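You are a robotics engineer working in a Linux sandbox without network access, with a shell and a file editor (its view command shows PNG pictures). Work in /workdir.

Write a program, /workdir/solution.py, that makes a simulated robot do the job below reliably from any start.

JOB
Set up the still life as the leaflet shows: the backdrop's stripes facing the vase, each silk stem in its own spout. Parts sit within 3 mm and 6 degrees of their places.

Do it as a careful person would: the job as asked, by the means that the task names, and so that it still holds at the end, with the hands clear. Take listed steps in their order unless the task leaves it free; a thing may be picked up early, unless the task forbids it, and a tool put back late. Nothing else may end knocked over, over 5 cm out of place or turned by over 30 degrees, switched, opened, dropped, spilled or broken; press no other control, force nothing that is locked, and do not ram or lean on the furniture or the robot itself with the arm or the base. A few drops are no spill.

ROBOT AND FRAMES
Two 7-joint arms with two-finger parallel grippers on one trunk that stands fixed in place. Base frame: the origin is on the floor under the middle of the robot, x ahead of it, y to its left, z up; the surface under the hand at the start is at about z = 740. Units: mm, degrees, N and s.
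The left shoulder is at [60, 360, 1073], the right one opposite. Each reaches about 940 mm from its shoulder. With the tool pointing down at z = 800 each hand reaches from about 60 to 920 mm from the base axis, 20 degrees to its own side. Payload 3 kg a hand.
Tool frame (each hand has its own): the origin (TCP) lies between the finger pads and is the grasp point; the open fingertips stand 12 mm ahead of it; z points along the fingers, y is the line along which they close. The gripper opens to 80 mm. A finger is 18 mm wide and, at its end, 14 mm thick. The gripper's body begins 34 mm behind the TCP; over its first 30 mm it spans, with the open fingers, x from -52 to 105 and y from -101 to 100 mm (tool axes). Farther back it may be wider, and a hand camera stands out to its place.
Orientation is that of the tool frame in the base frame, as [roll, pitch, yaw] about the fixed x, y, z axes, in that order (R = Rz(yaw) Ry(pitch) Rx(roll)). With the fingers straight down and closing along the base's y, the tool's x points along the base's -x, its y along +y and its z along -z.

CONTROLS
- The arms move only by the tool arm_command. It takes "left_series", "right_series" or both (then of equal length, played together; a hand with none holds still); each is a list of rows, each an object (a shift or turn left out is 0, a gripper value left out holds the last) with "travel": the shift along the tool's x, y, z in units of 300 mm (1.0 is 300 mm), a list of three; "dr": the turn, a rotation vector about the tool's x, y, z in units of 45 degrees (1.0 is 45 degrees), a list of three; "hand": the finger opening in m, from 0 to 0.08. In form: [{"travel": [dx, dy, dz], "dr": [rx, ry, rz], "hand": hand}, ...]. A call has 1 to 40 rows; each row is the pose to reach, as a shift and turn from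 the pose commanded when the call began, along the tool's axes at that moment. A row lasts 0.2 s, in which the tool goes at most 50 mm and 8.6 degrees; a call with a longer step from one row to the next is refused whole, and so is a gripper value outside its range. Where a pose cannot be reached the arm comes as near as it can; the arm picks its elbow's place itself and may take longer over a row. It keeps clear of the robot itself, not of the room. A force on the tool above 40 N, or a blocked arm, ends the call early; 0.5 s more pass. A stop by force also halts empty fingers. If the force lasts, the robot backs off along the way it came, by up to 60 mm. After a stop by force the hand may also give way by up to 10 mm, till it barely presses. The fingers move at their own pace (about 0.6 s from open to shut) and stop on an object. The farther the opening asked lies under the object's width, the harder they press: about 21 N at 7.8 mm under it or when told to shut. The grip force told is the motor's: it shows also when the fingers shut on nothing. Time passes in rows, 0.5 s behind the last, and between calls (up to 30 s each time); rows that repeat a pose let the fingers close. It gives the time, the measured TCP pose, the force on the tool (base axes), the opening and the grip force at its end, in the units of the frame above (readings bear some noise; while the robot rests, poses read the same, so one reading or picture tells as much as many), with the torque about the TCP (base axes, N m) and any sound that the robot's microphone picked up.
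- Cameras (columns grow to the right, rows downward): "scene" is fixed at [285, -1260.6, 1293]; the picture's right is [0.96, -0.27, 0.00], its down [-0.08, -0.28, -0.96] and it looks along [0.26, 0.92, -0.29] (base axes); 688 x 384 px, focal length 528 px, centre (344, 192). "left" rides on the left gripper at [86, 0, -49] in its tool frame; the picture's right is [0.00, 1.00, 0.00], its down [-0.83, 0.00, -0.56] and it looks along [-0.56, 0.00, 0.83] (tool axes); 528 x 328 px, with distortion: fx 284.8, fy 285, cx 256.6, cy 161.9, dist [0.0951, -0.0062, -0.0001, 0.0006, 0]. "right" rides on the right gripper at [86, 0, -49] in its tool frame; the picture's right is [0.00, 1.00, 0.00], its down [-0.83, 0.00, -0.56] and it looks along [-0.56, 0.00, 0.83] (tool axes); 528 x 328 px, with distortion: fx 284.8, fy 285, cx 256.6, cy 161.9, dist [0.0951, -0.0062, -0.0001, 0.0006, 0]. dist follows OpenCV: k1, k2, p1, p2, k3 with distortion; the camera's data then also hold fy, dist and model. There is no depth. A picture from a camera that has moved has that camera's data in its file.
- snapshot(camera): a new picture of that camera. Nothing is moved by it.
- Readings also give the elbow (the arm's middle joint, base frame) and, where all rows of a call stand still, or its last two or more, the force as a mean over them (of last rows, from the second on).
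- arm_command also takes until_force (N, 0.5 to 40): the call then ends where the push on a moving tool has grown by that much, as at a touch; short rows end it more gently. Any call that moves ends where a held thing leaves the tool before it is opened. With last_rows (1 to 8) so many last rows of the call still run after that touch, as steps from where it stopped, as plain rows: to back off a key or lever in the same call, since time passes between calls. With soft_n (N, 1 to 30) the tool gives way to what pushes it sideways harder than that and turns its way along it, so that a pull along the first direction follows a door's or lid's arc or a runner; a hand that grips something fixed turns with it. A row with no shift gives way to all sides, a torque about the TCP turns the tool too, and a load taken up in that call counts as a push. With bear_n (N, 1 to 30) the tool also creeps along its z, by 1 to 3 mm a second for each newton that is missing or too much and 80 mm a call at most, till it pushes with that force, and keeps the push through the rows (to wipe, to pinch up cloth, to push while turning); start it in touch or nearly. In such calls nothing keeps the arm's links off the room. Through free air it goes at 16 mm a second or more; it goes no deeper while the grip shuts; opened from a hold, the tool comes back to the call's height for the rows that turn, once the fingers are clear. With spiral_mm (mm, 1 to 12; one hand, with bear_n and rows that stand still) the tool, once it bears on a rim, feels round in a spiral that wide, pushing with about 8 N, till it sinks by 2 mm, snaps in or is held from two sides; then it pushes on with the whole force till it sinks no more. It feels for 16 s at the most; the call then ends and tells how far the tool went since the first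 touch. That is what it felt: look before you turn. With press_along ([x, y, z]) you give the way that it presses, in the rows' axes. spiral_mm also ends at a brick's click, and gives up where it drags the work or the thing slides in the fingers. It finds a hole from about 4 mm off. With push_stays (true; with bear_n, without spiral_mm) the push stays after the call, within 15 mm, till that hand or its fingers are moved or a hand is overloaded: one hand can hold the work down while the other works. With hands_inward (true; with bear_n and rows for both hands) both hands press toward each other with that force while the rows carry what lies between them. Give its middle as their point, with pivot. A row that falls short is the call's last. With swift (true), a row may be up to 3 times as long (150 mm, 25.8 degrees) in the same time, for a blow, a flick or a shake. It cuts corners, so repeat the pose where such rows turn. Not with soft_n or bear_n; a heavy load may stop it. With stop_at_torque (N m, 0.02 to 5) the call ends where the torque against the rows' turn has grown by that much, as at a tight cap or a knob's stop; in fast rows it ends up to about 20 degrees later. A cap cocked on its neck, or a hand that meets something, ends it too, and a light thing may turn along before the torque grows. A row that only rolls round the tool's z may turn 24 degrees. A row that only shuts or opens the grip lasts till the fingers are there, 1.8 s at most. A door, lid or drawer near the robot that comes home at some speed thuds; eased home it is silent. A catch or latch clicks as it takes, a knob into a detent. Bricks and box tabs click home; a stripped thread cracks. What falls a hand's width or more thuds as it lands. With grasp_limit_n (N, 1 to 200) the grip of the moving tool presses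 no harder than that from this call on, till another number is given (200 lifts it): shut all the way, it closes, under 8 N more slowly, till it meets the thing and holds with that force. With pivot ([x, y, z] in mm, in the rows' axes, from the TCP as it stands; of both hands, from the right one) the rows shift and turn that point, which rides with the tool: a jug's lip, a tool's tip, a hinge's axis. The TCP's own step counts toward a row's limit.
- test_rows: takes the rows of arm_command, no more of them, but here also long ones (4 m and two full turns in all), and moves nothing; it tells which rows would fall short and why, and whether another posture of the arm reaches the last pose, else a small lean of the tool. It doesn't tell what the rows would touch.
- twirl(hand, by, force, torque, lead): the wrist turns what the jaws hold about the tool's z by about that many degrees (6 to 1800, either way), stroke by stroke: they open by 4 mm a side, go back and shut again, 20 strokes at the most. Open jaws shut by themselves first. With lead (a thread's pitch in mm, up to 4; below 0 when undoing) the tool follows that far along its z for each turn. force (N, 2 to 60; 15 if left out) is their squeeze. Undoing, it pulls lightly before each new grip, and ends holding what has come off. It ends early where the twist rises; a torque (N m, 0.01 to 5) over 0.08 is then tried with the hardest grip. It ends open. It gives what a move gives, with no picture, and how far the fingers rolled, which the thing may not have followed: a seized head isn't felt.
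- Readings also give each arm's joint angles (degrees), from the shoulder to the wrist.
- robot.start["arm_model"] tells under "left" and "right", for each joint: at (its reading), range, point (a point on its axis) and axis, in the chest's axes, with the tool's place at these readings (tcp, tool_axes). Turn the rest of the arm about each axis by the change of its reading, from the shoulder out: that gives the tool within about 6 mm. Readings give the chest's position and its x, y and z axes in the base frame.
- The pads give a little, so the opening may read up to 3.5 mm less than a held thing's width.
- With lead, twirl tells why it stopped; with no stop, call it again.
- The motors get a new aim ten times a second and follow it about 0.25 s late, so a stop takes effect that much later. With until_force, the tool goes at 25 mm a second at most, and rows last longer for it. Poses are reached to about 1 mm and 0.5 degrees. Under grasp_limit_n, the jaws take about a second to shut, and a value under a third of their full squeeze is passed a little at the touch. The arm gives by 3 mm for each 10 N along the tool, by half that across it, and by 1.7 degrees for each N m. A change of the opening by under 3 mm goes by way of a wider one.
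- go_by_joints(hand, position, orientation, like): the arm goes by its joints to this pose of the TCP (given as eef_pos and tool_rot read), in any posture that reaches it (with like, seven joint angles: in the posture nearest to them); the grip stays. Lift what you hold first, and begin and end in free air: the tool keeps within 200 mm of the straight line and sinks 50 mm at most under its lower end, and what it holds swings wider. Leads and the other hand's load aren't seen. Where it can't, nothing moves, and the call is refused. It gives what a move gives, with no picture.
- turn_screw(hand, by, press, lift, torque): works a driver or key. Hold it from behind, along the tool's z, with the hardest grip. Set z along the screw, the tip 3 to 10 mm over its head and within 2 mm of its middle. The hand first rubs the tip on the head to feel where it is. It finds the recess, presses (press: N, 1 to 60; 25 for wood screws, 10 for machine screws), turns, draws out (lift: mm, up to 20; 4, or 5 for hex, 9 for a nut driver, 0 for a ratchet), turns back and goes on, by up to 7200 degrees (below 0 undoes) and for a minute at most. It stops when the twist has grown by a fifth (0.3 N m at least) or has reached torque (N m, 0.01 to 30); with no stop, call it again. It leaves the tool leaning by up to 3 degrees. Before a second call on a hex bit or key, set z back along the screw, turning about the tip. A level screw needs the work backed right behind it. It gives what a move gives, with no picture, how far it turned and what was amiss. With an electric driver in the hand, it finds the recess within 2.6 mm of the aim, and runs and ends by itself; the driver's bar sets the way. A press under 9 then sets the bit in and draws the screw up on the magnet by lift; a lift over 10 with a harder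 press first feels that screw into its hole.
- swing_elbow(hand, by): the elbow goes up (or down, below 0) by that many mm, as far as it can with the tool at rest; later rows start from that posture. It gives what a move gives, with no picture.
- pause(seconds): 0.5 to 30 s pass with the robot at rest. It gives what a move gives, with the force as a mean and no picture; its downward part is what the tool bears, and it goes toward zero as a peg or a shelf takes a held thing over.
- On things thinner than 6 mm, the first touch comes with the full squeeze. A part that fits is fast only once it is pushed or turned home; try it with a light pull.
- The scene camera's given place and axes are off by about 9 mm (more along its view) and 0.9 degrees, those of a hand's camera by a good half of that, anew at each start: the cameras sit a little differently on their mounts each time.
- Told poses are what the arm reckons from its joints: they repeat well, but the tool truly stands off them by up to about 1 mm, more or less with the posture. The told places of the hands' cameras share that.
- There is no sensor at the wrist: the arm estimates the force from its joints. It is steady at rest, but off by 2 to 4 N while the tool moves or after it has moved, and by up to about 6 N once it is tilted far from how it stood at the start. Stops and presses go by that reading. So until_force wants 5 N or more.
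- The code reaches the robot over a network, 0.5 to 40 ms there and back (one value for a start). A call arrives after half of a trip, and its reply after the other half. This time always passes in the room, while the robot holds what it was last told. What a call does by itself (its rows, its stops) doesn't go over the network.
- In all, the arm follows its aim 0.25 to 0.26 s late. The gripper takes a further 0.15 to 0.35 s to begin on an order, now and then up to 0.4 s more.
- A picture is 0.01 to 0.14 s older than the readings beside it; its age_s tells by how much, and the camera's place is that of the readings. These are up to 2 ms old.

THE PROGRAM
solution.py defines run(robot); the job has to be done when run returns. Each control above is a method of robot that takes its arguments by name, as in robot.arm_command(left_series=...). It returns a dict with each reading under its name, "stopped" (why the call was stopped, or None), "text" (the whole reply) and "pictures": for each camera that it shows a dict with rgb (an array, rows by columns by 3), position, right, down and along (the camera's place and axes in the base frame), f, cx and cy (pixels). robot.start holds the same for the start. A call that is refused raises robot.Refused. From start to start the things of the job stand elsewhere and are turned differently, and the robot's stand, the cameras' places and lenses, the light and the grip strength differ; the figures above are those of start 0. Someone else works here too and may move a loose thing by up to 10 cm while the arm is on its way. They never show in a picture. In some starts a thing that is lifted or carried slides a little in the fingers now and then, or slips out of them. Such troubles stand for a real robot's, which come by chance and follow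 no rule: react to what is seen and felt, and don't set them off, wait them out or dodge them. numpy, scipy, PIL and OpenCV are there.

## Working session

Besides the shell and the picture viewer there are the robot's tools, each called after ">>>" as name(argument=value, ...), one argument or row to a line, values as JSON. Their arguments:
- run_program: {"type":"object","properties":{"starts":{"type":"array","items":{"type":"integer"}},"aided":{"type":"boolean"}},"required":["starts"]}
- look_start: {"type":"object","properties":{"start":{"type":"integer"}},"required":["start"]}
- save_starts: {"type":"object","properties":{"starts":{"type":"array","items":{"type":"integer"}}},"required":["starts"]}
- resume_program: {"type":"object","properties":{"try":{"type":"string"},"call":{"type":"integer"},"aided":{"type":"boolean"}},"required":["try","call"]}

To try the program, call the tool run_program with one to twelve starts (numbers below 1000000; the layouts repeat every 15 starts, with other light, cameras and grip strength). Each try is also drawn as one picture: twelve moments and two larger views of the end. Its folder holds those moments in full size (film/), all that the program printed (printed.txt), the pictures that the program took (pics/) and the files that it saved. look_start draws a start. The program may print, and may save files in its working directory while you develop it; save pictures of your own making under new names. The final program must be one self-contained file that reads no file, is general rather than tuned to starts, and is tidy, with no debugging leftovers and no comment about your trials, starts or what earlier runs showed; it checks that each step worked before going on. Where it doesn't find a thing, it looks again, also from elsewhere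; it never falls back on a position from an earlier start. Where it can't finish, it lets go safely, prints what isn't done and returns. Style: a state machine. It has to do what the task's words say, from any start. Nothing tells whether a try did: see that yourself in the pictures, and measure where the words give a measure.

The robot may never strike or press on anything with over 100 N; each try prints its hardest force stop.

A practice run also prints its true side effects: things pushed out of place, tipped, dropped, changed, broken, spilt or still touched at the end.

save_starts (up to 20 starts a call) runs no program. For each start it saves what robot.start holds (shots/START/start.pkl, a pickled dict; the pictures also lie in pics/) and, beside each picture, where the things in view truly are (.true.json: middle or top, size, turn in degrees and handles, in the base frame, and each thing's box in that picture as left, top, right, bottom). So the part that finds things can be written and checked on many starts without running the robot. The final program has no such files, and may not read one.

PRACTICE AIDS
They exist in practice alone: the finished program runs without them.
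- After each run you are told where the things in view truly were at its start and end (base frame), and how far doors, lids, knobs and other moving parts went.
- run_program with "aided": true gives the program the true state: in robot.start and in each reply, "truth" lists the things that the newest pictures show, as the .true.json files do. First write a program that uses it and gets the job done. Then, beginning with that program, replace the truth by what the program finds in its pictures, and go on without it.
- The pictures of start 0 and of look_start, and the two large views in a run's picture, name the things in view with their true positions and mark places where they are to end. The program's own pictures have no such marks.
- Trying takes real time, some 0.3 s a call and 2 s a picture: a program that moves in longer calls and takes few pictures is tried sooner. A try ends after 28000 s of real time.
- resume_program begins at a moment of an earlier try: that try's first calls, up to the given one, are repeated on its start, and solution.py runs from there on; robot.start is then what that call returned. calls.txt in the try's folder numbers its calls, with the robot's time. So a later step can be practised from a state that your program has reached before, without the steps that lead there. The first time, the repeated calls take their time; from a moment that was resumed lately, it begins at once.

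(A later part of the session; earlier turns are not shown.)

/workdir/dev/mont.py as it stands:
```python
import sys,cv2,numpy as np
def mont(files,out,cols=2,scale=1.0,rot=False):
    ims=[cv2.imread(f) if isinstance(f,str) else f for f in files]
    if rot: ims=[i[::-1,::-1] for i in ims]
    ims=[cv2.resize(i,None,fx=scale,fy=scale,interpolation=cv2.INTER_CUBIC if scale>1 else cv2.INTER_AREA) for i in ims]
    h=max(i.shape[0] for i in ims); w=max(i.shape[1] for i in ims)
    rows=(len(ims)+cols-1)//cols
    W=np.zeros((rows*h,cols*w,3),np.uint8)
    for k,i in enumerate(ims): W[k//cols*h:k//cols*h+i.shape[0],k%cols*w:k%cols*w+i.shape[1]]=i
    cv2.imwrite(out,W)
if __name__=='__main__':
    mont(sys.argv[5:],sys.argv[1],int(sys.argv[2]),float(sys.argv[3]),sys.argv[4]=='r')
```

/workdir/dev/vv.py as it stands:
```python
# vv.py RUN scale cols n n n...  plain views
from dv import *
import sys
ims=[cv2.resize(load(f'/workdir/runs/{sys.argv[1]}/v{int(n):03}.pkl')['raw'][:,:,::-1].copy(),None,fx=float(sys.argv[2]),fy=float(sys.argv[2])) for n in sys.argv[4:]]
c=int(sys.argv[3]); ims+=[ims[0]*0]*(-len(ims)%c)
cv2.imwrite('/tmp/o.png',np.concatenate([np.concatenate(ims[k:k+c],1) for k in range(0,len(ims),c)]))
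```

```bash
cd /workdir/dev; cat src/c_view.py src/e_find.py
```

```text
# ---------------------------------------------------------------- pictures and model fitting

# Hues: shares of red over green and of green over blue, the distances at which they fade, pixels to grow by.
HUES = {"rose": (0.25, -0.08, 0.07, 0.11, 0), "poppy": (0.28, 0.18, 0.08, 0.14, 0), "daisy": (0.08, 0.27, 0.05, 0.1, 1),
        "fern": (-0.19, 0.17, 0.07, 0.12, 0), "sprig": (-0.065, 0.3, 0.06, 0.11, 0), "china": (0.004, 0.008, 0.016, 0.03, 0)}


def ramp(x, zero, one):
    return np.clip((x - zero) / (one - zero), 0, 1)


class View:
    """One picture with its camera. Colours are balanced so that the stage is neutral."""

    def __init__(self, picture, mount=np.eye(4), white=np.ones(3)):
        self.raw = picture["rgb"].astype(np.float32)
        self.white = np.asarray(white, np.float32)
        self.told = pose(picture["position"], axes(picture["along"], np.array(picture["right"], float)))
        self.T = self.told @ mount
        self.f = np.array([picture["f"], picture.get("fy", picture["f"])])
        self.centre = np.array([picture["cx"], picture["cy"]])
        self.dist = np.array(picture.get("dist", np.zeros(5)), float)
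        self.size = np.array(self.raw.shape[1::-1])
        self.open_to = np.full(self.raw.shape[:2], 1e4, np.float32)
        self.channels = {}

    @property
    def eye(self):
        return self.T[:3, 3]

    def carried(self, motion):
        """The same picture as a view of a thing that has made this motion since."""
        view = copy.copy(self)
        view.T = motion @ self.T
        return view

    def behind(self, spheres):
        """The same view without what these balls cover."""
        view = copy.copy(self)
        view.open_to = self.open_to.copy()
        depth = self.depth(spheres[:, :3])
        for k in np.nonzero(depth > spheres[:, 3] + 10)[0]:
            middle = np.clip(self.project(spheres[k, :3]), -3000, 3000).astype(int)
            mask = cv2.circle(np.zeros(self.open_to.shape, np.uint8), middle.tolist(),
                              int(self.f[0] * spheres[k, 3] / depth[k] + 2), 1, -1)
            np.minimum(view.open_to, depth[k] - spheres[k, 3], out=view.open_to, where=mask > 0)
        return view

    def depth(self, points):
        return (points - self.eye) @ self.T[:3, 2]

    def project(self, points):
        c = (np.asarray(points, float) - self.eye) @ self.T[:3, :3]
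        z = np.maximum(c[..., 2], 1.0)
        x, y = c[..., 0] / z, c[..., 1] / z
        r = np.minimum(x * x + y * y, 2.0)
        k1, k2, p1, p2, k3 = self.dist
        g = 1 + r * (k1 + r * (k2 + r * k3))
        bent = [x * g + 2 * p1 * x * y + p2 * (r + 2 * x * x), y * g + p1 * (r + 2 * y * y) + 2 * p2 * x * y]
        return np.stack(bent, -1) * self.f + self.centre

    def rays(self, pixels):
        K = np.array([[self.f[0], 0, self.centre[0]], [0, self.f[1], self.centre[1]], [0, 0, 1]])
        flat = cv2.undistortPoints(np.asarray(pixels, float).reshape(-1, 1, 2), K, self.dist).reshape(-1, 2)
        return unit(np.c_[flat, np.ones(len(flat))] @ self.T[:3, :3].T)

    def at(self, image, pixels):
        return map_coordinates(image, [pixels[..., 1], pixels[..., 0]], order=1, mode="nearest")

    def shows(self, pixels, depth):
        """Which points lie in the picture with no known thing before them."""
        inside = ((pixels >= 2) & (pixels < self.size - 3)).all(-1) & (depth > 30)
        i = np.where(inside[..., None], pixels + 0.5, 0).astype(int)
        return inside & (self.open_to[i[..., 1], i[..., 0]] > depth)

    def sample(self, image, points):
        """The picture's values at these points, and which of them are in view."""
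        pixels = self.project(points)
        i = np.clip(pixels + 0.5, 0, self.size - 1).astype(int)
        return image[i[..., 1], i[..., 0]], self.shows(pixels, self.depth(points))

    def hull(self, points, border):
        """The pixels that a convex thing covers."""
        points, mask = points[self.depth(points) > 5], np.zeros(self.open_to.shape, np.uint8)
        if len(points) > 2:
            hull = cv2.convexHull(np.clip(self.project(points), -3000, 3000).astype(np.int32))
            cv2.polylines(cv2.fillConvexPoly(mask, hull, 1), [hull], True, 1, 2 * border + 1)
        return mask > 0

    def cover(self, blocks):
        """Notes how far the view is open before it meets these blocks."""
        rays = self.rays(lattice((0, 0), self.size - 1, 3))
        reach = np.full(len(rays), 1e4)
        for T, half, _ in blocks:
            start, way = apply(inv(T), self.eye), rays @ T[:3, :3] + 1e-9
            one, two = (-half - start) / way, (half - start) / way
            enter, leave = np.minimum(one, two).max(1), np.maximum(one, two).min(1)
            reach = np.where((enter < leave) & (enter > 0), np.minimum(reach, enter + 14), reach)
        reach = (reach * (rays @ self.T[:3, 2])).reshape(-(-(self.size[0] - 1) // 3) + 1, -1).T
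        self.open_to = np.minimum(self.open_to, cv2.resize(cv2.dilate(reach.astype(np.float32), None), tuple(self.size)))

    def channel(self, name):
        """A picture of how much each pixel has of one colour, little changed by shade."""
        if name not in self.channels:
            r, g, b = cv2.GaussianBlur(self.raw / self.white, (0, 0), 0.6).transpose(2, 0, 1)
            total = r + g + b + 30
            if name in HUES:
                red, yellow, near, far, grown = HUES[name]
                image = ramp(np.hypot((r - g) / total - red, (g - b) / total - yellow), far, near)
                self.channels[name] = cv2.dilate(image, None, iterations=grown)
            else:
                self.channels[name] = {
                    "dark": lambda: -0.3 * np.log(total),
                    "white": lambda: 0.3 * np.log((np.minimum(np.minimum(r, g), b) + 20) / (np.median(b) + 20)),
                    "blue": lambda: (b - (r + g) / 2) / total,
                    "green": lambda: (g - np.maximum(r, b)) / total,
                    "yellow": lambda: (np.minimum(r, g) - b) / total,
                    "stalk": lambda: ramp(cv2.dilate(self.channel("green"), None), 0.01, 0.045),
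                    "glaze": lambda: ramp(self.channel("blue"), 0.08, 0.16),
                }[name]()
        return self.channels[name]


class Shape:
    """A part's looks: convex pieces whose outline shows in one colour, and marks on it.

    A mark is (points, colour, width, facing): a band of that width, or with width 0 an edge
    with the colour on its left as seen from the side it faces.
    """

    def __init__(self, pieces, colour, marks=(), step=4.0):
        self.pieces, self.colour, self.marks, self.step = pieces, colour, marks, step

    def outline(self, view, T):
        """Points on the outline, with the outward direction in the picture."""
        hulls, found = [], []
        for piece in self.pieces:
            points = apply(T, piece)
            pixels = view.project(points)
            order = cv2.convexHull(pixels.astype(np.float32), returnPoints=False)[:, 0]
            ring = points[np.r_[order, order[0]]]
            hulls.append(np.cross(ring[:-1] - view.eye, ring[1:] - view.eye))
            run = np.r_[0, np.cumsum(norm(np.diff(ring, axis=0)))]
            stops = np.arange(self.step / 2, run[-1], self.step)
            k = np.searchsorted(run, stops) - 1
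            along = unit(ring[k + 1] - ring[k])
            found.append((ring[k] + along * (stops - run[k])[:, None], along))
        points, along = (np.concatenate(x) for x in zip(*found))
        sight = points - view.eye
        beside = sight + 0.4 * unit(np.cross(along, sight))
        covered = np.any([(beside @ planes.T > 0).all(1) for planes in hulls], axis=0)
        return points[~covered], -along[~covered]

    def is_filled(self, T, views):
        """Whether the colour between its edges bears it out."""
        return True

    def features(self, view, T):
        if self.pieces:
            yield (*self.outline(view, T), self.colour, 0)
        for points, colour, width, facing in self.marks:
            points, along = apply(T, points[0]), points[1] @ T[:3, :3].T
            seen = unit(view.eye - points) @ (T[:3, :3] @ facing) > 0.2
            yield points[seen], along[seen], colour, width


class Rod(Shape):
    """A green stem along z between two heights, with some leaf blades. Its ends count if they are its true ends."""

    def __init__(self, low, high, tip=False, neck=False, blades=()):
        super().__init__(blades, "green", step=3)
        self.heights = np.arange(low + 2, high - 1, 2.0)
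        self.ends = [(low, -1)] * tip + [(high, 1)] * neck

    def is_filled(self, T, views):
        points = T[:3, 3] + self.heights[4:-1, None] * T[:3, 2]
        green = np.concatenate([values[seen] for values, seen in (v.sample(v.channel("stalk"), points) for v in views)])
        return green.sum() > 0.55 * len(green)

    def features(self, view, T):
        axis = T[:3, 2]
        middles = T[:3, 3] + self.heights[:, None] * axis
        side = STEM_RADIUS * unit(np.cross(axis, middles - view.eye))
        points, along = [middles + side, middles - side], [-axis + 0 * side, axis + 0 * side]
        for height, outward in self.ends:
            sight = unit(T[:3, 3] + height * axis - view.eye)
            side = unit(np.cross(axis, sight))
            if outward < 0 or sight @ axis > -0.35:
                rim = 1.6 * np.sign(sight @ axis) * np.cross(side, axis) * (outward < 0)
                points.append(T[:3, 3] + height * axis + rim + np.linspace(-0.6, 0.6, 4)[:, None] * side)
                along.append(np.tile(outward * side, (4, 1)))
        yield np.concatenate(points), np.concatenate(along), "green", 0
        yield from super().features(view, T)


def curve(*strands):
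    """Points along some polylines, with their directions."""
    return (np.concatenate([(s[1:] + s[:-1]) / 2 for s in strands]),
            np.concatenate([unit(np.diff(s, axis=0)) for s in strands]))


def loop(points):
    return np.r_[points, points[:1]]


def feel_edges(view, points, along, colour, width, reach):
    """Looks across each model point for its edge or band, up to reach pixels away.

    Returns the points in view, the pixels' change across the edge per mm, the offsets and strengths.
    """
    pixels = view.project(points)
    seen = view.shows(pixels, view.depth(points))
    points, along, pixels = points[seen], along[seen], pixels[seen]
    tangent = unit(view.project(points + 0.1 * along) - pixels)
    normal = np.c_[-tangent[:, 1], tangent[:, 0]]
    slope = np.stack([((view.project(points + 0.1 * e) - pixels) * normal).sum(1) for e in np.eye(3)], 1) / 0.1
    steps = np.arange(-reach - 0.5, reach + 0.6, 0.5)
    spots = pixels[:, None] + steps[None, :, None] * normal[:, None]
    image = view.channel(colour)

    def profile(offset):
        at = spots + (normal * np.reshape(offset, (-1, 1)))[:, None]
        return sum(view.at(image, at + s * tangent[:, None]) for s in (-1, 0, 1)) / 3

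    if width:
        half = np.maximum(width / 2 * norm(slope), 0.9)
        fall, rise = profile(half - 1) - profile(half + 1), profile(1 - half) - profile(-half - 1)
        response = (fall + rise) / 2 - 0.25 * abs(fall - rise)
    else:
        response = profile(-1) - profile(1)
    response = response * view.shows(spots, view.depth(points)[:, None] - 30 * (view.depth(points)[:, None] > 90))
    best = np.argmax((response * (1 - 0.4 * (steps / (reach + 0.5)) ** 2))[:, 1:-1], 1) + 1
    a, b, c = (response[np.arange(len(points)), best + k] for k in (-1, 0, 1))
    bend = np.minimum(a + c - 2 * b, -1e-9)
    offset = steps[best] + 0.5 * np.clip((a - c) / (2 * bend), -1, 1)
    return points, slope, offset, np.maximum(b, 0)


def measure(shape, T, view, reach):
    found = [feel_edges(view, *feature, reach) for feature in shape.features(view, T)]
    weights = [np.minimum(f[3] / max(np.quantile(f[3], 0.5), 0.008), 1) ** 2 if len(f[3]) else f[3] for f in found]
    points, slope, offset, strength = (np.concatenate(x) for x in zip(*found))
    return points, slope, offset, np.concatenate(weights) * np.where(strength > 0.012, 1, 0.15)


def edges_met(shape, T, view):
    """For each point of a shape that is in view, whether its edge is found there."""
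    _, _, offset, weight = measure(shape, T, view, 2)
    return (abs(offset) < 1.0) & (weight > 0.15)


def fit(shape, T, views, spread, reaches=(8, 5, 3, 2, 2), wobble=0.0, mount=None):
    """Moves a shape from T onto its edges in the views; returns its pose and the share of edges met.

    spread: how far it may be off, along and about its own axes. wobble: how far each camera may be
    off its told place; the views are corrected. mount: how far all may be off alike on their mount.
    """
    sway = [wobble] * 3 + [wobble / 6] * 3
    sigma = np.maximum(np.r_[spread, np.zeros(6) if mount is None else mount, sway * len(views)], 1e-4)
    x = np.zeros(len(sigma))
    start, placed, share = T, [v.T for v in views], 0.0
    for reach in reaches:
        rows, offsets, weights = [], [], []
        for k, view in enumerate(views):
            points, slope, offset, weight = measure(shape, T, view, reach)
            J = np.zeros((len(points), len(x)))
            for first, frame, sign in ((0, T, 1), (6, view.T, -1), (12 + 6 * k, view.T, -1)):
                J[:, first:first + 3] = sign * slope @ frame[:3, :3]
                J[:, first + 3:first + 6] = sign * np.radians(np.cross(points - frame[:3, 3], slope) @ frame[:3, :3])
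            rows.append(J), offsets.append(offset), weights.append(weight)
        J, offset, weight = np.concatenate(rows), np.concatenate(offsets), np.concatenate(weights)
        if len(J) < 8:
            return T, 0.0
        step = np.zeros(len(x))
        for scale in np.geomspace(reach, reach / 5, 5):
            w = weight / (1 + ((offset - J @ step) / scale) ** 2) ** 2 / (0.5 + scale) ** 2
            step = np.linalg.solve((J.T * w) @ J + np.diag(sigma ** -2.0), (J.T * w) @ offset - x / sigma ** 2)
        x += step
        moves = [pose(m[:3], from_rotvec(m[3:])) for m in x.reshape(-1, 6)]
        T = start @ moves[0]
        for view, before, move in zip(views, placed, moves[2:]):
            view.T = before @ moves[1] @ move
        share = float(np.mean((abs(offset - J @ step) < 1.0) & (weight > 0.15)))
    if mount is not None:
        return T, share, moves[1]
    return T, share


def evidence(views, poses, probes):
    """For each pose, how well the colours at its probe points bear it out. A probe is (points, colour, weight)."""
    poses, score = np.asarray(poses), np.zeros(len(poses))
    for points, colour, weight in probes:
        places = points @ poses[:, :3, :3].transpose(0, 2, 1) + poses[:, None, :3, 3]
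        middles = places.mean(1)
        total, count = np.zeros(places.shape[:2]), np.zeros(places.shape[:2])
        for view in views:
            near = (abs(view.project(middles) - view.centre) < view.size / 2 + 90).all(1)
            values, seen = view.sample(view.channel(colour), places[near])
            total[near] += values * seen
            count[near] += seen
        score = score + weight * (total / (count + 0.5)).mean(1)
    return score


def peaks(poses, scores, count, apart):
    """The best poses that keep apart from each other."""
    scores, best = scores.copy(), []
    while len(best) < count and scores.max() > 0:
        best.append(poses[np.argmax(scores)])
        scores[norm(poses[:, :3, 3] - best[-1][:3, 3]) < apart] = 0
    return best


def spread_out(frame, low, high, step, yaws=(0,)):
    """Upright poses all over a box."""
    places = lattice(low, high, step)
    poses = np.repeat(np.array([pose(R=turn(Z, yaw)) for yaw in yaws])[:, None], len(places), 1)
    poses[:, :, :3, 3] = places
    return frame @ poses.reshape(-1, 4, 4)


# ---------------------------------------------------------------- finding things in pictures

def rim(low, high, step):
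    """Points round a level rectangle."""
    points = lattice(low, high, step)
    return points[np.isclose(points[:, :2], low[:2]).any(1) | np.isclose(points[:, :2], high[:2]).any(1)]


def find_stage(view):
    probes = [(rim((-66, -130, 0), (40, 130, 0), 35), "white", 1),
              (rim((-100, -165, BOARD_LEVEL), (108, 165, BOARD_LEVEL), 40), "white", -0.7),
              (apply(RING, oval(24.5, 40.6, 2.6, 16)), "white", -0.3)]
    poses = spread_out(pose((0, 0, STAGE_HEIGHT)), (480, -300, 0), (900, 300, 0), 8, (-10, 0, 10))
    for guess in peaks(poses, evidence([view], poses, probes), 4, 30):
        T, share = fit(STAGE, guess, [view], (15, 15, 6, 0.5, 0.5, 6), (12, 8, 5, 3, 2, 2))
        if share > 0.45:
            return pose((*T[:2, 3], STAGE_HEIGHT), axes(Z, T[:3, 0]))
    return None


def find_leaflet(views, stage):
    inside = np.r_[line((0, -200, 5), (0, 200, 5), 25), line((0, 204, 5), (0, 204, 120), 25)]
    probes = [(apply(LEAFLET_LEAN, inside), "white", 1),
              (np.r_[line((-9, -200, 0), (-9, 200, 0), 25), line((-4, 222, 0), (40, 222, 0), 9)], "white", -1)]
    poses = spread_out(stage, (130, -310, TABLE_LEVEL), (260, -200, TABLE_LEVEL), 5, range(-10, 11, 2))
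    guess = poses[np.argmax(evidence(views, poses, probes))]
    T, share = fit(LEAFLET, guess, views, (6, 10, 0, 0, 0, 2), (6, 4, 3, 2))
    return T if share > 0.2 else None


def views_of(views, T, part, count=5):
    """The nearest few views that show a part."""
    points = apply(T, part.balls[:, :3])
    shown = [(view.shows(view.project(points), view.depth(points)).mean(), view) for view in views]
    shown = [(norm(view.eye - points.mean(0)) / share, k, view) for k, (share, view) in enumerate(shown) if share > 0.3]
    return [view for *_, view in sorted(shown)[:count]]


def refit(part, T, views, loose=3.0, shape=None, wobble=0.7):
    """A part's pose as the views show it, if it is about at T; else None."""
    spread = [loose] * 5 + [0 if isinstance(part, Flower) else 2 * loose]
    wobble *= len(views) > 1
    T, share = fit(shape or part.shape, T, views, spread, (12, 8, 5, 3, 2, 2), wobble)
    if part.ends and shape is None:
        shifts = np.arange(-1.0, 1.01, 1 / 32) * part.middle[2] / 3
        shift = shifts[np.argmax(evidence(views, [T @ pose(s * Z) for s in shifts], part.ends) - 0.12 * abs(shifts / shifts[0]))]
        other = fit(part.shape, T @ pose(shift * Z), views, spread, (5, 3, 2, 2), wobble)
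        T, share = other if abs(shift) < 4 or other[1] > share - 0.08 else (T, share)
    if share < 0.35 or not (shape or part.shape).is_filled(T, views):
        return None
    return T if shape else part.sharpened(T, views, loose)


def find_backdrop(views, stage):
    """In the holder or the slot, either way round."""
    part = PARTS["backdrop"]
    poses = np.array([stage @ place @ pose(y * Y) @ half for place in (HOLDER, SLOT)
                      for y in range(-100, 101, 4) for half in Part.twins])
    facing = [[view for view in views if unit(view.eye - apply(T, part.middle)) @ T[:3, 0] < -0.25] for T in poses]
    scores = [evidence(near, [T], part.probes)[0] for T, near in zip(poses, facing)]
    best = np.argmax(scores)
    near = views_of(facing[best], poses[best], part)
    return refit(part, poses[best], near, 4, part.sunk_shape) if scores[best] > 0.5 and near else None


def standing(stage, low, high, step, yaws):
    """Upright poses all over a rectangle, each on the table, the board or the stage."""
    poses = spread_out(np.eye(4), (*low, TABLE_LEVEL), (*high, TABLE_LEVEL), step, yaws)
    for low, high in (BOARD, PLINTH):
        poses[((poses[:, :2, 3] > low[:2]) & (poses[:, :2, 3] < high[:2])).all(1), 2, 3] = high[2]
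    return stage @ poses


def find_solid(name, views, stage, room, seat):
    """The vase or the lid: first the likely places, then the best fit among its turns at each."""
    part, best = PARTS[name], (0.42, None)
    poses = standing(stage, (-270, -480), (340, 480), 12, (0, 60, 120))
    poses = np.array([*poses[room.distance(poses[:, :3, 3] + 30 * Z) > 15], *([] if seat is None else [seat])])
    tilts = [(0, 0, 0)] + [(0, 28, 0), (0, -28, 0), (16, 0, 0), (-16, 0, 0)] * (name == "lid")
    turns = [turn(Z, yaw) @ from_rotvec(tilt) for yaw in range(0, 180, 15) for tilt in tilts]
    for place in peaks(poses, evidence(views, poses, part.probes), 5, 60):
        near = views_of(views, place, part)
        poses = np.array([pose(place[:3, 3] + part.middle + by - R @ part.middle, R)
                          for R in turns for by in lattice((-10, -10, -6), (10, 10, 6), 7)])
        scores = evidence(near, poses, part.probes).reshape(len(turns), -1)
        for k in np.argsort(-scores.max(1))[:4] if len(near) > 1 and best[0] < 0.6 else ():
            guess = poses[k * scores.shape[1] + np.argmax(scores[k])]
            T, share = fit(part.shape, guess, [copy.copy(view) for view in near], (10, 10, 10, 12, 12, 12),
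                           (10, 8, 6, 4, 3, 2, 2), wobble=0.7)
            if share > best[0] and evidence(near, [T], part.probes)[0] > 0.6:
                best = share, T
    return best[1]


def strokes(view, known):
    """Straight green strokes that no known stem explains, each as the normal of its plane of sight and its end rays."""
    mask = (view.channel("green") > 0.018) & (view.open_to > 30)
    for name in set(known) & set(STEMS):
        for low, high, rounding in PARTS[name].boxes:
            mask &= ~view.hull(apply(known[name], corners(np.subtract(low, rounding), np.add(high, rounding))), 3)
    count, labels = cv2.connectedComponents(cv2.dilate(mask.astype(np.uint8), None, iterations=2))
    pixels, labels, found = np.argwhere(mask)[:, ::-1], labels[mask], []
    random = np.random.default_rng(0)
    for label in np.nonzero(np.bincount(labels, minlength=count) > 20)[0]:
        rays = view.rays(pixels[labels == label])
        for _ in range(3):
            if len(rays) < 20:
                break
            normals = unit(np.cross(*rays[random.integers(len(rays), size=(2, 60))]))
            off = abs(rays @ normals.T) * view.f[0]
            near = off[:, np.argmax((off < 2).sum(0) * (norm(normals) > 0.5))] < 5
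            for _ in range(2):
                normal, way, _ = np.linalg.eigh(rays[near].T @ rays[near])[1].T
                near = abs(rays @ normal) * view.f[0] < 4
            run = rays[near] @ way
            if len(run) > 12 and np.ptp(run) * view.f[0] > 14:
                found.append((view, normal, rays[near][[np.argmin(run), np.argmax(run)]]))
            rays = rays[abs(rays @ normal) * view.f[0] > 6]
    return found


def over_table(stage, point):
    x, y, z = apply(inv(stage), point)
    return -300 < x < 420 and -520 < y < 620 and -40 < z < 280


def green_lines(views, stage, known):
    """Lines in space along which the views agree on green: poses at their middles, z along them."""
    poses = []
    for (one, n1, rays1), (two, n2, rays2) in itertools.combinations([s for v in views for s in strokes(v, known)], 2):
        if one is two or norm(np.cross(n1, n2)) < 0.12:
            continue
        way = unit(np.cross(n1, n2))
        ends = np.array([a.eye + rays * ((b.eye - a.eye) @ n / (rays @ n + 1e-9))[:, None]
                         for a, rays, b, n in ((one, rays1, two, n2), (two, rays2, one, n1))])
        run = np.sort(ends @ way, axis=1)
        low, high = run[:, 0].max(), run[:, 1].min()
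        middle = ends[0, 0] + way * ((low + high) / 2 - ends[0, 0] @ way)
        if high - low > 20 and np.ptp(run) < 200 and over_table(stage, middle):
            poses.append(pose(middle, axes(way, -Z if abs(way[2]) < 0.95 else X)))
    if not poses:
        return []
    scores = evidence(views, poses, [(line(-25 * Z, 25 * Z, 5), "stalk", 1)])
    lines = []
    for k in np.argsort(-scores)[:200]:
        ends = apply(poses[k], [-20 * Z, 20 * Z])
        if scores[k] > 0.4 and all(norm(apply(inv(T), ends)[:, :2]).max() > 5 for T in lines):
            lines.append(poses[k])
    return lines[:24]


def find_stems(names, views, stage, known, seats):
    """Tries each stem in the rack's holes, in its seat and along the green lines, to see where it fits best."""
    lines, offers, found = green_lines(views, stage, known), [], {}
    for name in names:
        part = PARTS[name]
        rolls = range(0, 180, 30) if part.is_leaf else (0,)
        holes = [stage @ pose(hole) for hole in RACK_HOLES] + [seats[name]] * (seats[name] is not None)
        groups = [(0.3, [T @ pose(R=from_rotvec(tilt) @ turn(Z, roll)) for roll in rolls
                         for tilt in lattice((-2.5, -2.5, 0), (2.5, 2.5, 0), 2.5)]) for T in holes]
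        groups += [(0, [T @ pose(R=turn(X, flip) @ turn(Z, roll)) @ pose(-s * Z) for flip in (0, 180) for roll in rolls
                        for s in np.arange(8, part.length if part.is_leaf else part.bare, 3)]) for T in lines]
        for bonus, poses in groups:
            scores = evidence(views_of(views, poses[len(poses) // 4], part, 8), poses, part.probes)
            offers.append((scores.max() + bonus, name, poses[np.argmax(scores)], part.sunk_shape if bonus else None))
    for score, name, T, shape in sorted(offers, key=lambda offer: -offer[0]):
        middle = apply(T, PARTS[name].bare / 2 * Z)
        taken = any(norm(apply(inv(K), middle) * [1, 1, 0]) < 3 and norm(apply(K, 70 * Z) - middle) < 80
                    for other, K in {**known, **found}.items() if other in STEMS)
        near = [copy.copy(view) for view in views_of(views, T, PARTS[name])]
        if score > 1.1 and name not in found and not taken and len(near) > 1:
            T = refit(PARTS[name], T, near, 3, shape)
            if T is not None:
                found[name] = T
    return found


def green_spots(views, stage, known):
    """Places at which some picture shows a stroke that is still unexplained, the longest first."""
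    spots = []
    for view, _, rays in sorted((s for v in views for s in strokes(v, known)), key=lambda s: s[2][0] @ s[2][1]):
        ray = rays.mean(0)
        spot = view.eye + ray * (STAGE_HEIGHT - view.eye[2]) / min(ray[2], -1e-3)
        if over_table(stage, spot) and all(norm(spot - other) > 90 for other in spots):
            spots.append(spot)
    return spots[:3]
```

```bash
cd /workdir/dev; cat xlog.py; cat ed.py lg lq t28.py; ls ../runs/033_start312 | head -30; ls ../runs/033_start312 | wc -l
```

```text
import pickle,time,os,traceback
np.set_printoptions(suppress=True,precision=2,linewidth=200)
_T0=time.time(); FITS=[]; TRUTH={}; JOB=[None]; NAMES={id(STAGE):'stage',id(LEAFLET):'leaflet'}; NV=[0]
for _n,_p in PARTS.items(): NAMES[id(_p.sunk_shape)]=_n+"_seated"; NAMES[id(getattr(_p,"mouth",0))]="mouth"; NAMES[id(_p.shape)]=_n
def _d(*a): print('  .',*a,file=DBG); DBG.flush()
DBG=open('debug.txt','w')
_print=print
def print(*a,**k):
    _print(*a,**k)
    if 'file' not in k: _print('!!',*a,file=DBG)
def _rel(T):
    j=JOB[0]; T=T if j.stage is None else inv(j.stage)@T
    return f'{T[:3,3].round(1)} z{T[:3,2].round(3)} y{T[:3,1].round(2)}'
def slim(v):
    d=dict(v.__dict__); d['channels']={}; d['raw']=v.raw.astype(np.uint8); d['open_to']=v.open_to.astype(np.float16); return d
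_look=Arm.look
def _l(self,*a):
    v=_look(self,*a); v.hand=self.name; v.tool=self.T; v.n=NV[0]; NV[0]+=1
    pickle.dump(slim(v),open(f'v{v.n:03}.pkl','wb'))
    s=v.T[:3,2]; _d(f'view {v.n} {self.name} az{np.degrees(np.arctan2(s[1],s[0])):.0f} el{-np.degrees(np.arcsin(s[2])):.0f} eye',(v.eye-(0 if JOB[0].stage is None else JOB[0].stage[:3,3])).round())
    return v
Arm.look=_l
_fit=fit
def fit(shape,T,views,spread,*a,**k):
    before=[v.T for v in views]; r=_fit(shape,T,views,spread,*a,**k); nm=NAMES.get(id(shape),'rod')
    FITS.append(dict(name=nm,T0=T,T=r[0],share=r[1],views=[v.n for v in views],before=before,after=[v.T for v in views],white=[v.white for v in views],state=STATE[0]))
    if STATE[0] not in('survey','search'):
        _d(f'fit#{len(FITS)-1} {nm} v{[v.n for v in views]} sh{r[1]:.2f} met{[int(edges_met(shape,r[0],v).sum()) for v in views]} d{(inv(T)@r[0])[:3,3].round(1)} r{rotvec(inv(T)@r[0]).round(1)}',_rel(r[0]))
    return r
STATE=['']; CALLS=[0]; LAST=[0]
STEP=['']; AIDED=[False]; LOGGED={}
FULL=dict(backdrop='striped backdrop',vase='flat vase',lid='five spout lid',sprig='silk leaf sprig',fern='silk fern',rose='silk rose',daisy='silk daisy',poppy='silk poppy')
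def note_truth(r):
    j=JOB[0]
    for t in r.get('truth') or []:
        TRUTH[t['name']]=t; AIDED[0]=True; n=t['name']; o=LOGGED.setdefault(n,t)
        if j.move and FULL[j.move.name]==n and STATE[0] not in('inspect_part','fetch','check'): LOGGED[n]=t
        elif j.stage is not None and (norm(np.subtract(o['centre'],t['centre']))>1.2 or n in('silk fern','silk leaf sprig') and abs(o['yaw']-t['yaw'])>2):
            _d('MOVED',n,(np.array(o['centre'])-j.stage[:3,3]).round(1),o['yaw'],'->',(np.array(t['centre'])-j.stage[:3,3]).round(1),t['yaw'],t.get('tilt')); LOGGED[n]=t
class Spy:
    def __init__(s,r): s.r=r; s.Refused=r.Refused; s.start=r.start
    def __getattr__(s,n):
        f=getattr(s.r,n)
        def g(**k):
            CALLS[0]+=1; time_cpu=min(30,time.process_time()-LAST[0])
            try: r=f(**k)
            except s.Refused as e: _d('REFUSED',n,str(e)[:150]); raise
            LAST[0]=time.process_time()
            note_truth(r)
            j=JOB[0]; m=j.move
            if n=='arm_command' and m and AIDED[0] and (m.part.is_leaf and STATE[0] in('grasp','leave') or m.name=='backdrop' and STATE[0]=='leave'):
                note_truth(s.r.snapshot(camera='scene')); CALLS[0]+=1; t=TRUTH.get(FULL[m.name]); j.readings.update({k_:v for k_,v in r.items() if k_!='pictures'})
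                H=m.held; y=H[:3,1]*np.sign(H[1,1])
                if t: STEP[0]=f"T{(np.array(t['centre'])-j.stage[:3,3]).round(1)} yaw{t['yaw']:.0f} B{(apply(H,m.part.middle)-j.stage[:3,3]).round(1)} yaw{np.degrees(np.arctan2(-y[1],-y[0])):.0f}"
            if n=='arm_command':
                h='left' if 'left_series' in k else 'right'
                _d(f'#{CALLS[0]} cmd {h} rows{len(k[h+"_series"])} op{r[h+"_opening"]} F{r[h+"_contact_force"]}',STEP[0],(r.get('stopped') or '').replace('the force on the tool changed by as much as was asked','TOUCH').split(';')[0][:110],r.get('sound') or ''); STEP[0]=''
            elif n=='go_by_joints':
                a=JOB[0].arms[k['hand']]; q0,t0=a.q,a.readings['time']; a.note(r); extra=r['time']-t0-(time_cpu)-.7-abs(a.q-q0).max()/43; err=abs(a.q-k['like']).max()
                if len(a.load) or err>6 or extra>1.5 or r.get('stopped') or r.get('sound'):
                    _d(f'#{CALLS[0]} swing {k["hand"]} to',apply(inv(JOB[0].stage)@a.T,a.load[:,:3].mean(0)).round() if len(a.load) else '',f'err{err:.0f} extra{extra:+.1f}','DETOUR' if extra>1.0 or err>10 else '',f'op{a.opening}',r.get('stopped') or '',r.get('sound') or '')
            elif r.get('stopped') or r.get('sound'): _d(f'#{CALLS[0]}',n,r.get('stopped'),r.get('sound'))
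            return r
        return g
def _wrap(n):
    f=getattr(Job,n)
    def g(self):
        STATE[0]=n; m=self.move
        _print(f'{n} #{CALLS[0]} t{self.readings["time"]:.0f} r{time.time()-_T0:.0f} cpu{time.process_time():.0f}',f'{m.name} {m.arm.name} {"seat" if m.to_seat else "ASIDE"} c{m.cost:.0f} o{m.grip.opening} hold{m.hold[:3,3].round(1)} z{m.hold[:3,2].round(2)}' if m and n in('inspect_part','fetch','carry','insert') else '',file=DBG)
        if n=='choose':
            for k,T in self.places.items():
                if SEEN.get(k) is not T and (k not in SEEN or gap(SEEN[k],T)[0]>1): _d('place',k,_rel(T),'SEATED' if self.is_seated(k) else '',np.round(PARTS[k].misfit(T,self.seat_of(k)),1) if self.seat_of(k) is not None else '')
                if SEEN.get(k) is not T and (k not in SEEN or gap(SEEN[k],T)[0]>1):
                    for nm,t in TRUTH.items():
                        if k in nm and not any(w in nm for w in ('holder','rack')) and not (k=='vase' and 'lid' in nm): _d('   true',nm,(np.array(t['centre'])-self.stage[:3,3]).round(1),t.get('yaw'),t.get('tilt'))
                SEEN[k]=T
        if n in('choose','finish'): pickle.dump(dict(fits=FITS,stage=self.stage,leaflet=self.leaflet,places=self.places),open('fits.pkl','wb'))
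        if n=='choose': pickle.dump(dict(stage=self.stage,leaflet=self.leaflet,places=self.places,tried=self.tried,leeway=self.leeway,arms={h:(a.mount,a.white,a.home,a.aim) for h,a in self.arms.items()},model=self.robot.start['arm_model']),open(f'state{CALLS[0]:03}.pkl','wb'))
        return f(self)
    g.__name__=n; setattr(Job,n,g)
SEEN={}
for _n in 'survey search choose reconsider inspect_part fetch grasp examine carry lay_down leave_aside align insert leave check review recover finish'.split(): _wrap(_n)
def run(robot):
    st=None
    if os.path.exists('/workdir/dev/resume.txt') and robot.start['time']>1:
        st=pickle.load(open(open('/workdir/dev/resume.txt').read().strip(),'rb')); robot.start['arm_model']=st['model']
    j=JOB[0]=Job(Spy(robot))
    if st:
        j.stage,j.leaflet,j.places,j.tried=st['stage'],st['leaflet'],st['places'],st['tried']; j.calibrated=list(HANDS); j.leeway=st.get('leeway',j.leeway)
        for h,a in j.arms.items(): a.mount,a.white,a.home,a.aim=st['arms'][h]
        j.survey=j.choose
    try: j.run()
    except Exception: print(traceback.format_exc())
    pickle.dump(dict(fits=FITS,stage=j.stage,leaflet=j.leaflet,places=j.places),open('fits.pkl','wb'))
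    _print('stage',j.stage[:3,3],'calls',CALLS[0],'real',round(time.time()-_T0))
def sub(f,a,b):
    f='/workdir/dev/src/'+{'a':'a_head','b':'b_arm','c':'c_view','d':'d_parts','e':'e_find','f':'f_bench','g':'g_plan','h':'h_job'}[f]+'.py'
    s=open(f).read(); assert s.count(a)==1,(f,s.count(a),a); open(f,'w').write(s.replace(a,b,1))
def cut(f,a,b,new):
    f='/workdir/dev/src/'+{'a':'a_head','b':'b_arm','c':'c_view','d':'d_parts','e':'e_find','f':'f_bench','g':'g_plan','h':'h_job'}[f]+'.py'
    s=open(f).read(); assert s.count(a)==1,(f,s.count(a),a); i=s.index(a); j=s.index(b,i+1) if b else len(s); open(f,'w').write(s[:i]+new+s[j:])
#!/bin/bash
# lg RUN from-pattern lines [width]
awk -v p="$2" '$0~p{f=1} f' /workdir/runs/*$1/debug.txt | grep -v 'fit#.* rod ' | sed 's/  */ /g; s/\[ /[/g; s/ \]/]/g; s/stopped in row/STOP row/; s/the force on the tool changed by as much as was asked.*//' | head -$3 | cut -c1-${4:-130}
#!/bin/bash
# lq RUN from-pattern lines [width]: without fits, views
awk -v p="$2" '$0~p{f=1} f' /workdir/runs/*$1/debug.txt | grep -v 'fit#\| view \|gouache' | sed 's/  */ /g; s/\[ /[/g; s/ \]/]/g; s/stopped in row/STOP row/; s/ t[0-9]* r[0-9]* cpu[0-9]*//' | head -$3 | cut -c1-${4:-130}
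from dv import *
import sys
class FakeRobot:
    def __init__(s,k): s.start=load(f'/workdir/shots/{k}/start.pkl')
LAY=load('layouts.pkl')
def setup(k):
    b=Planner(FakeRobot(k)); b.stage,b.leaflet,P=LAY[k]; b.places=dict(P); b.searching=False
    if k==12:
        b.places['daisy']=b.stage@pose((4,274.6,-13),axes((.973,-.225,.052),-Z)); b.places['poppy']=b.stage@pose((-71,386,-28),axes((.10,-.14,.985),-X))
    return b
def diag(b,name,top=8):
    space=b.space(without=name); arms=list(b.arms.values())
    for gi,grip in enumerate(PARTS[name].grips):
        starts=b.places[name]@np.array(PARTS[name].twins)
        poses=(starts[None]@grip.holds[:,None]).reshape(-1,4,4)
        spare=np.max([a.chain.wrists(poses)[1] for a in arms],axis=0)
        ok=(poses[:,2,2]<.4)
        cr=np.full(len(poses),np.inf); cr[ok]=crowding(space,poses[ok],grip.opening)
        print(name,'grip',gi,len(poses),'reach',(ok&(spare>4)).sum(),'free',np.isfinite(cr).sum(),'both',(np.isfinite(cr)&(spare>4)).sum(),'max spare of free',spare[np.isfinite(cr)].max() if np.isfinite(cr).any() else None)
        c=cr+2*np.maximum(0,20-spare)+np.repeat(grip.costs,len(starts))
        for k in np.argsort(c)[:top]:
            if np.isfinite(c[k]):
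                g=grip.holds[k//len(starts)]; m=Move(name,b.arms['left'],grip,g,b.lift_of(name),False)
                path=m.pick_path(starts[k%len(starts)])
                q=b.arms['left'].chain.postures(poses[k]); 
                print('   c%.0f cr%.0f spare%.0f'%(c[k],cr[k],spare[k]),'s%.0f'%g[2,3],'z',poses[k][:3,2].round(2),'x',poses[k][:3,0].round(2),'nq',len(q),[len(b.arms['left'].chain.postures(T)) for T in path],'post',b.arms['left'].posture(path,space,b.arms['left'].home) is not None)
if __name__=='__main__':
    b=setup(9); diag(b,'rose')
    b=setup(12); b.places.pop('poppy'); diag(b,'daisy'); b.places['backdrop']=b.seat_of('backdrop'); diag(b,'daisy'); b.places.pop('fern'); print('no fern'); diag(b,'daisy')
calls.txt
debug.txt
film
film.png
fits.pkl
pics
printed.txt
solution.py
state067.pkl
state068.pkl
state096.pkl
state125.pkl
state191.pkl
state225.pkl
state271.pkl
state318.pkl
state365.pkl
state400.pkl
state463.pkl
state477.pkl
state539.pkl
state553.pkl
state615.pkl
state629.pkl
state688.pkl
state761.pkl
state819.pkl
state870.pkl
state887.pkl
v000.pkl
237
```

```bash
cd /workdir/dev; grep -n "not to be made out" ../runs/033_start312/debug.txt | head -3; ./lg 033_start312 "not to be made out" 14 200 | head -50
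```

```text
391:!! align: the daisy is not to be made out in the hand
406:!! align: the daisy is not to be made out in the hand
421:!! align: the daisy is not to be made out in the hand
!! align: the daisy is not to be made out in the hand
recover #427 t642 r728 cpu57 
examine #427 t642 r728 cpu57 
 . #429 swing right to [-149. 77. 255.] err2 extra+0.1 op3.8 
 . view 100 right az3 el-24 eye [-212. 60. 173.]
 . fit#95 daisy v[100] sh1.00 met[47] d[-2.1 -0.3 1.9] r[-0.1 -0.2 -0.] [-150.9 51.6 175.6] z[-0. 0.31 0.95] y[0.09 0.95 -0.31]
 . fit#96 daisy v[100] sh1.00 met[48] d[-0.5 0. 0.] r[-0. 0.2 -0.] [-151.3 51.6 175.6] z[0. 0.31 0.95] y[0.09 0.95 -0.31]
carry #431 t648 r734 cpu57 daisy right seat c111 o11 hold[1.6 -0.3 69.3] z[0.98 0. -0.19]
 . #432 swing right to [-23. 59. 235.] err1 extra+0.1 op3.8 
align #432 t650 r736 cpu57 
 . view 101 left az-80 el22 eye [-67. 299. 250.]
 . view 102 right az3 el-24 eye [-81. 41. 151.]
 . fit#97 lid v[101, 102] sh0.71 met[90, 0] d[-0.2 0. 0.] r[-0. -0. -0.1] [-21.1 0.1 80.5] z[0. 0. 1.] y[-0.01 1. -0.]
 . fit#98 daisy v[101] sh0.60 met[37] d[1.8 -0.7 1.4] r[-0.9 2.8 0.] [-19.6 32.4 155.3] z[0.04 0.32 0.95] y[0.09 0.94 -0.32]
```

```bash
cd /workdir/dev; sed -n 355,392p ../runs/033_start312/debug.txt | cut -c1-170; python3 vv.py 033_start312 0.8 2 98 99 101 102; cat dv.py | head -40; grep -n "^4[12][0-9]" ../runs/033_start312/calls.txt | cut -c1-250 | head -14
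```

```text
  . fit#84 daisy v[92, 93] sh0.97 met[132, 132] d[1.7 1.  2.2] r[0.8 1.3 0. ] [-170.  -131.7  -13.5] z[0.03 0.99 0.14] y[-0.87  0.09 -0.49]
  . fit#85 daisy v[92, 93] sh0.99 met[136, 132] d[0.8 0.2 0.4] r[0. 0. 0.] [-169.7 -131.2  -14.2] z[0.03 0.99 0.14] y[-0.87  0.09 -0.49]
choose #400 t601 r678 cpu53 
  . place daisy [-169.7 -131.2  -14.2] z[0.03 0.99 0.14] y[-0.87  0.09 -0.49]  [236.7  63.8]
  .    true silk daisy [-167.6  -56.7   -3. ] 180.0 82
inspect_part #400 t601 r679 cpu54 daisy right seat c120 o11 hold[-4.9  0.  72.9] z[ 0.98  0.   -0.17]
  . view 94 right az0 el40 eye [-308.  -61.  119.]
  . view 95 right az125 el75 eye [-145. -101.  176.]
  . fit#86 daisy v[94, 95] sh1.00 met[136, 134] d[-0.5 -1.   0.6] r[0.1 0.  0. ] [-169.1 -130.8  -13.2] z[0.03 0.99 0.14] y[-0.87  0.1  -0.49]
  . fit#87 daisy v[94, 95] sh1.00 met[136, 135] d[0.2 0.1 0.7] r[-0.  0. -0.] [-169.  -130.8  -13.4] z[0.03 0.99 0.14] y[-0.87  0.1  -0.49]
fetch #407 t615 r692 cpu55 daisy right seat c111 o11 hold[-4.9  0.  72.9] z[ 0.98  0.   -0.17]
  . #408 cmd right rows5 op10.5 F[0.7, -1.4, 0.1]   
  . view 96 right az79 el57 eye [-183. -135.  101.]
  . fit#88 daisy v[94, 95, 96] sh1.00 met[135, 131, 116] d[-0.8  0.2  0.3] r[ 0.  -0.1  0. ] [-169.4 -130.6  -12.6] z[0.03 0.99 0.14] y[-0.99  0.04 -0.1 ]
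  . fit#89 daisy v[94, 95, 96] sh1.00 met[135, 131, 116] d[-0.3  0.   0.5] r[0. 0. 0.] [-169.4 -130.9  -12.4] z[0.03 0.99 0.14] y[-0.99  0.04 -0.1 ]
grasp #411 t620 r697 cpu55 
  . #412 cmd right rows4 op10.5 F[0.3, -0.8, -0.1]   
  . #413 cmd right rows9 op10.5 F[0.9, -1.3, 0.5]   
  . #414 cmd right rows5 op3.8 F[0.3, -1.7, 0.0]   
  . #415 cmd right rows6 op3.8 F[0.2, -0.5, -1.9]   
examine #415 t627 r705 cpu55 
  . #416 swing right to [-116.  -92.  217.] err1 extra+0.3  op3.8  
  . #417 swing right to [-127.  -88.  182.] err1 extra+0.0  op3.8  
  . #418 swing right to [-138.  -80.  174.] err3 extra-0.1  op3.8  
  . #419 swing right to [-149.   77.  252.] err1 extra+0.0  op3.8  
  . view 97 right az3 el-25 eye [-214.   62.  171.]
  . fit#90 daisy v[97] sh1.00 met[53] d[-2.   0.8  2.1] r[ 0.1 -0.9 -0. ] [-150.6   52.4  173. ] z[-0.02  0.31  0.95] y[ 0.1   0.95 -0.3 ]
  . fit#91 daisy v[97] sh1.00 met[52] d[-0.6  0.   0. ] r[-0.  -0.3 -0. ] [-151.3   52.5  173. ] z[-0.02  0.31  0.95] y[ 0.1   0.95 -0.3 ]
carry #421 t635 r716 cpu55 daisy right seat c111 o11 hold[-0.9 -0.5 71.2] z[ 0.98  0.   -0.19]
  . #422 swing right to [-22.  59. 234.] err1 extra+0.1  op3.8  
align #422 t637 r718 cpu55 
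  . view 98 left az-70 el10 eye [-120.  303.  190.]
  . view 99 right az2 el-24 eye [-83.  42. 153.]
  . fit#92 lid v[98, 99] sh0.90 met[127, 0] d[-0.5  0.1  0. ] r[-0.  -0.   0.3] [-20.9   0.1  80.5] z[0. 0. 1.] y[-0.02  1.   -0.  ]
  . fit#93 daisy v[98] sh0.48 met[24] d[0.2 0.1 0. ] r[-1.5  2.9  0. ] [-20.2  32.9 153.7] z[0.05 0.33 0.94] y[ 0.09  0.94 -0.33]
  . fit#94 daisy v[98] sh0.50 met[25] d[ 0.  -0.1 -0.8] r[0.1 0.1 0. ] [-20.2  32.8 153.8] z[0.05 0.33 0.94] y[ 0.09  0.94 -0.33]
!! align: the daisy is not to be made out in the hand
recover #427 t642 r728 cpu57 
import pickle,glob,json,os,time
for _f in sorted(glob.glob('/workdir/dev/src/[a-y]_*.py')): exec(compile(open(_f).read(),_f,'exec'))
np.set_printoptions(suppress=True,precision=2,linewidth=170)
from mont import mont
def load(f): return pickle.load(open(f,'rb'))
def draw(view,items,s=2,crop=None):
    im=cv2.resize(np.clip(view.raw,0,255).astype(np.uint8)[:,:,::-1],None,fx=s,fy=s,interpolation=cv2.INTER_CUBIC)
    allp=[]
    for shape,T in items:
        for pts,al,col,w in shape.features(view,T):
            px=view.project(pts); px=px[view.shows(px,view.depth(pts))]; allp.append(px)
            for p in px: cv2.circle(im,tuple(np.round(((p+.5)*s-.5)*8).astype(int)),6,(0,0,255) if w==0 else (255,0,0),-1,cv2.LINE_AA,3)
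    if crop:
        c=np.concatenate(allp); c=((c.min(0)+c.max(0))/2*s).astype(int); x=np.clip(c[0]-crop[0]//2,0,im.shape[1]-crop[0]); y=np.clip(c[1]-crop[1]//2,0,im.shape[0]-crop[1]); im=im[y:y+crop[1],x:x+crop[0]]
    return im
def rect(v,o,a,b,n,m,step):
    g=np.array(o,float)+np.arange(n)[None,:,None]*step*np.array(a,float)+np.arange(m)[:,None,None]*step*np.array(b,float)
    uv=v.project(g).astype(np.float32); return cv2.remap(np.clip(v.raw,0,255).astype(np.uint8),uv[...,0],uv[...,1],cv2.INTER_CUBIC)[:,:,::-1]
def grid(im,step,s=10):
    im=im.copy(); n=int(round(s/step)); o=im.copy()
    for k in range(0,im.shape[1],n): o[:,k]=(0,0,255) if k//n%5==0 else (255,255,0)
    for k in range(0,im.shape[0],n): o[k,:]=(0,0,255) if k//n%5==0 else (255,255,0)
    return cv2.addWeighted(im,.7,o,.3,0)
def shapefit(make,par,T,views,names=None,iters=4,reach=2.5,fixed=()):
    """offline: refine shape parameters"""
    par=np.array(par,float)
    for it in range(iters):
        JJ=[];rr=[];ww=[]
        for v in views:
            base=list(make(par).features(v,T))
            alts=[]
            for k in range(len(par)):
                q=par.copy(); q[k]+=.05; alts.append(list(make(q).features(v,T)))
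            for i,f in enumerate(base):
                pts,sl,off,st=feel_edges(v,*f,reach)
                if len(pts)==0: continue
                J=np.zeros((len(pts),len(par)))
                for k in range(len(par)):
                    P2,A2=alts[k][i][:2]
                    if len(P2)==0: continue
410:410 619.8 s pause
411:411 619.8 s snapshot
412:412 621.3 s arm_command
413:413 623.6 s arm_command
414:414 625.5 s arm_command
415:415 627.2 s arm_command
416:416 629.4 s go_by_joints
417:417 631.0 s go_by_joints
418:418 632.5 s go_by_joints
419:419 634.3 s go_by_joints
420:420 635.3 s pause
421:421 635.3 s snapshot
422:422 636.7 s go_by_joints
423:423 637.7 s pause
```

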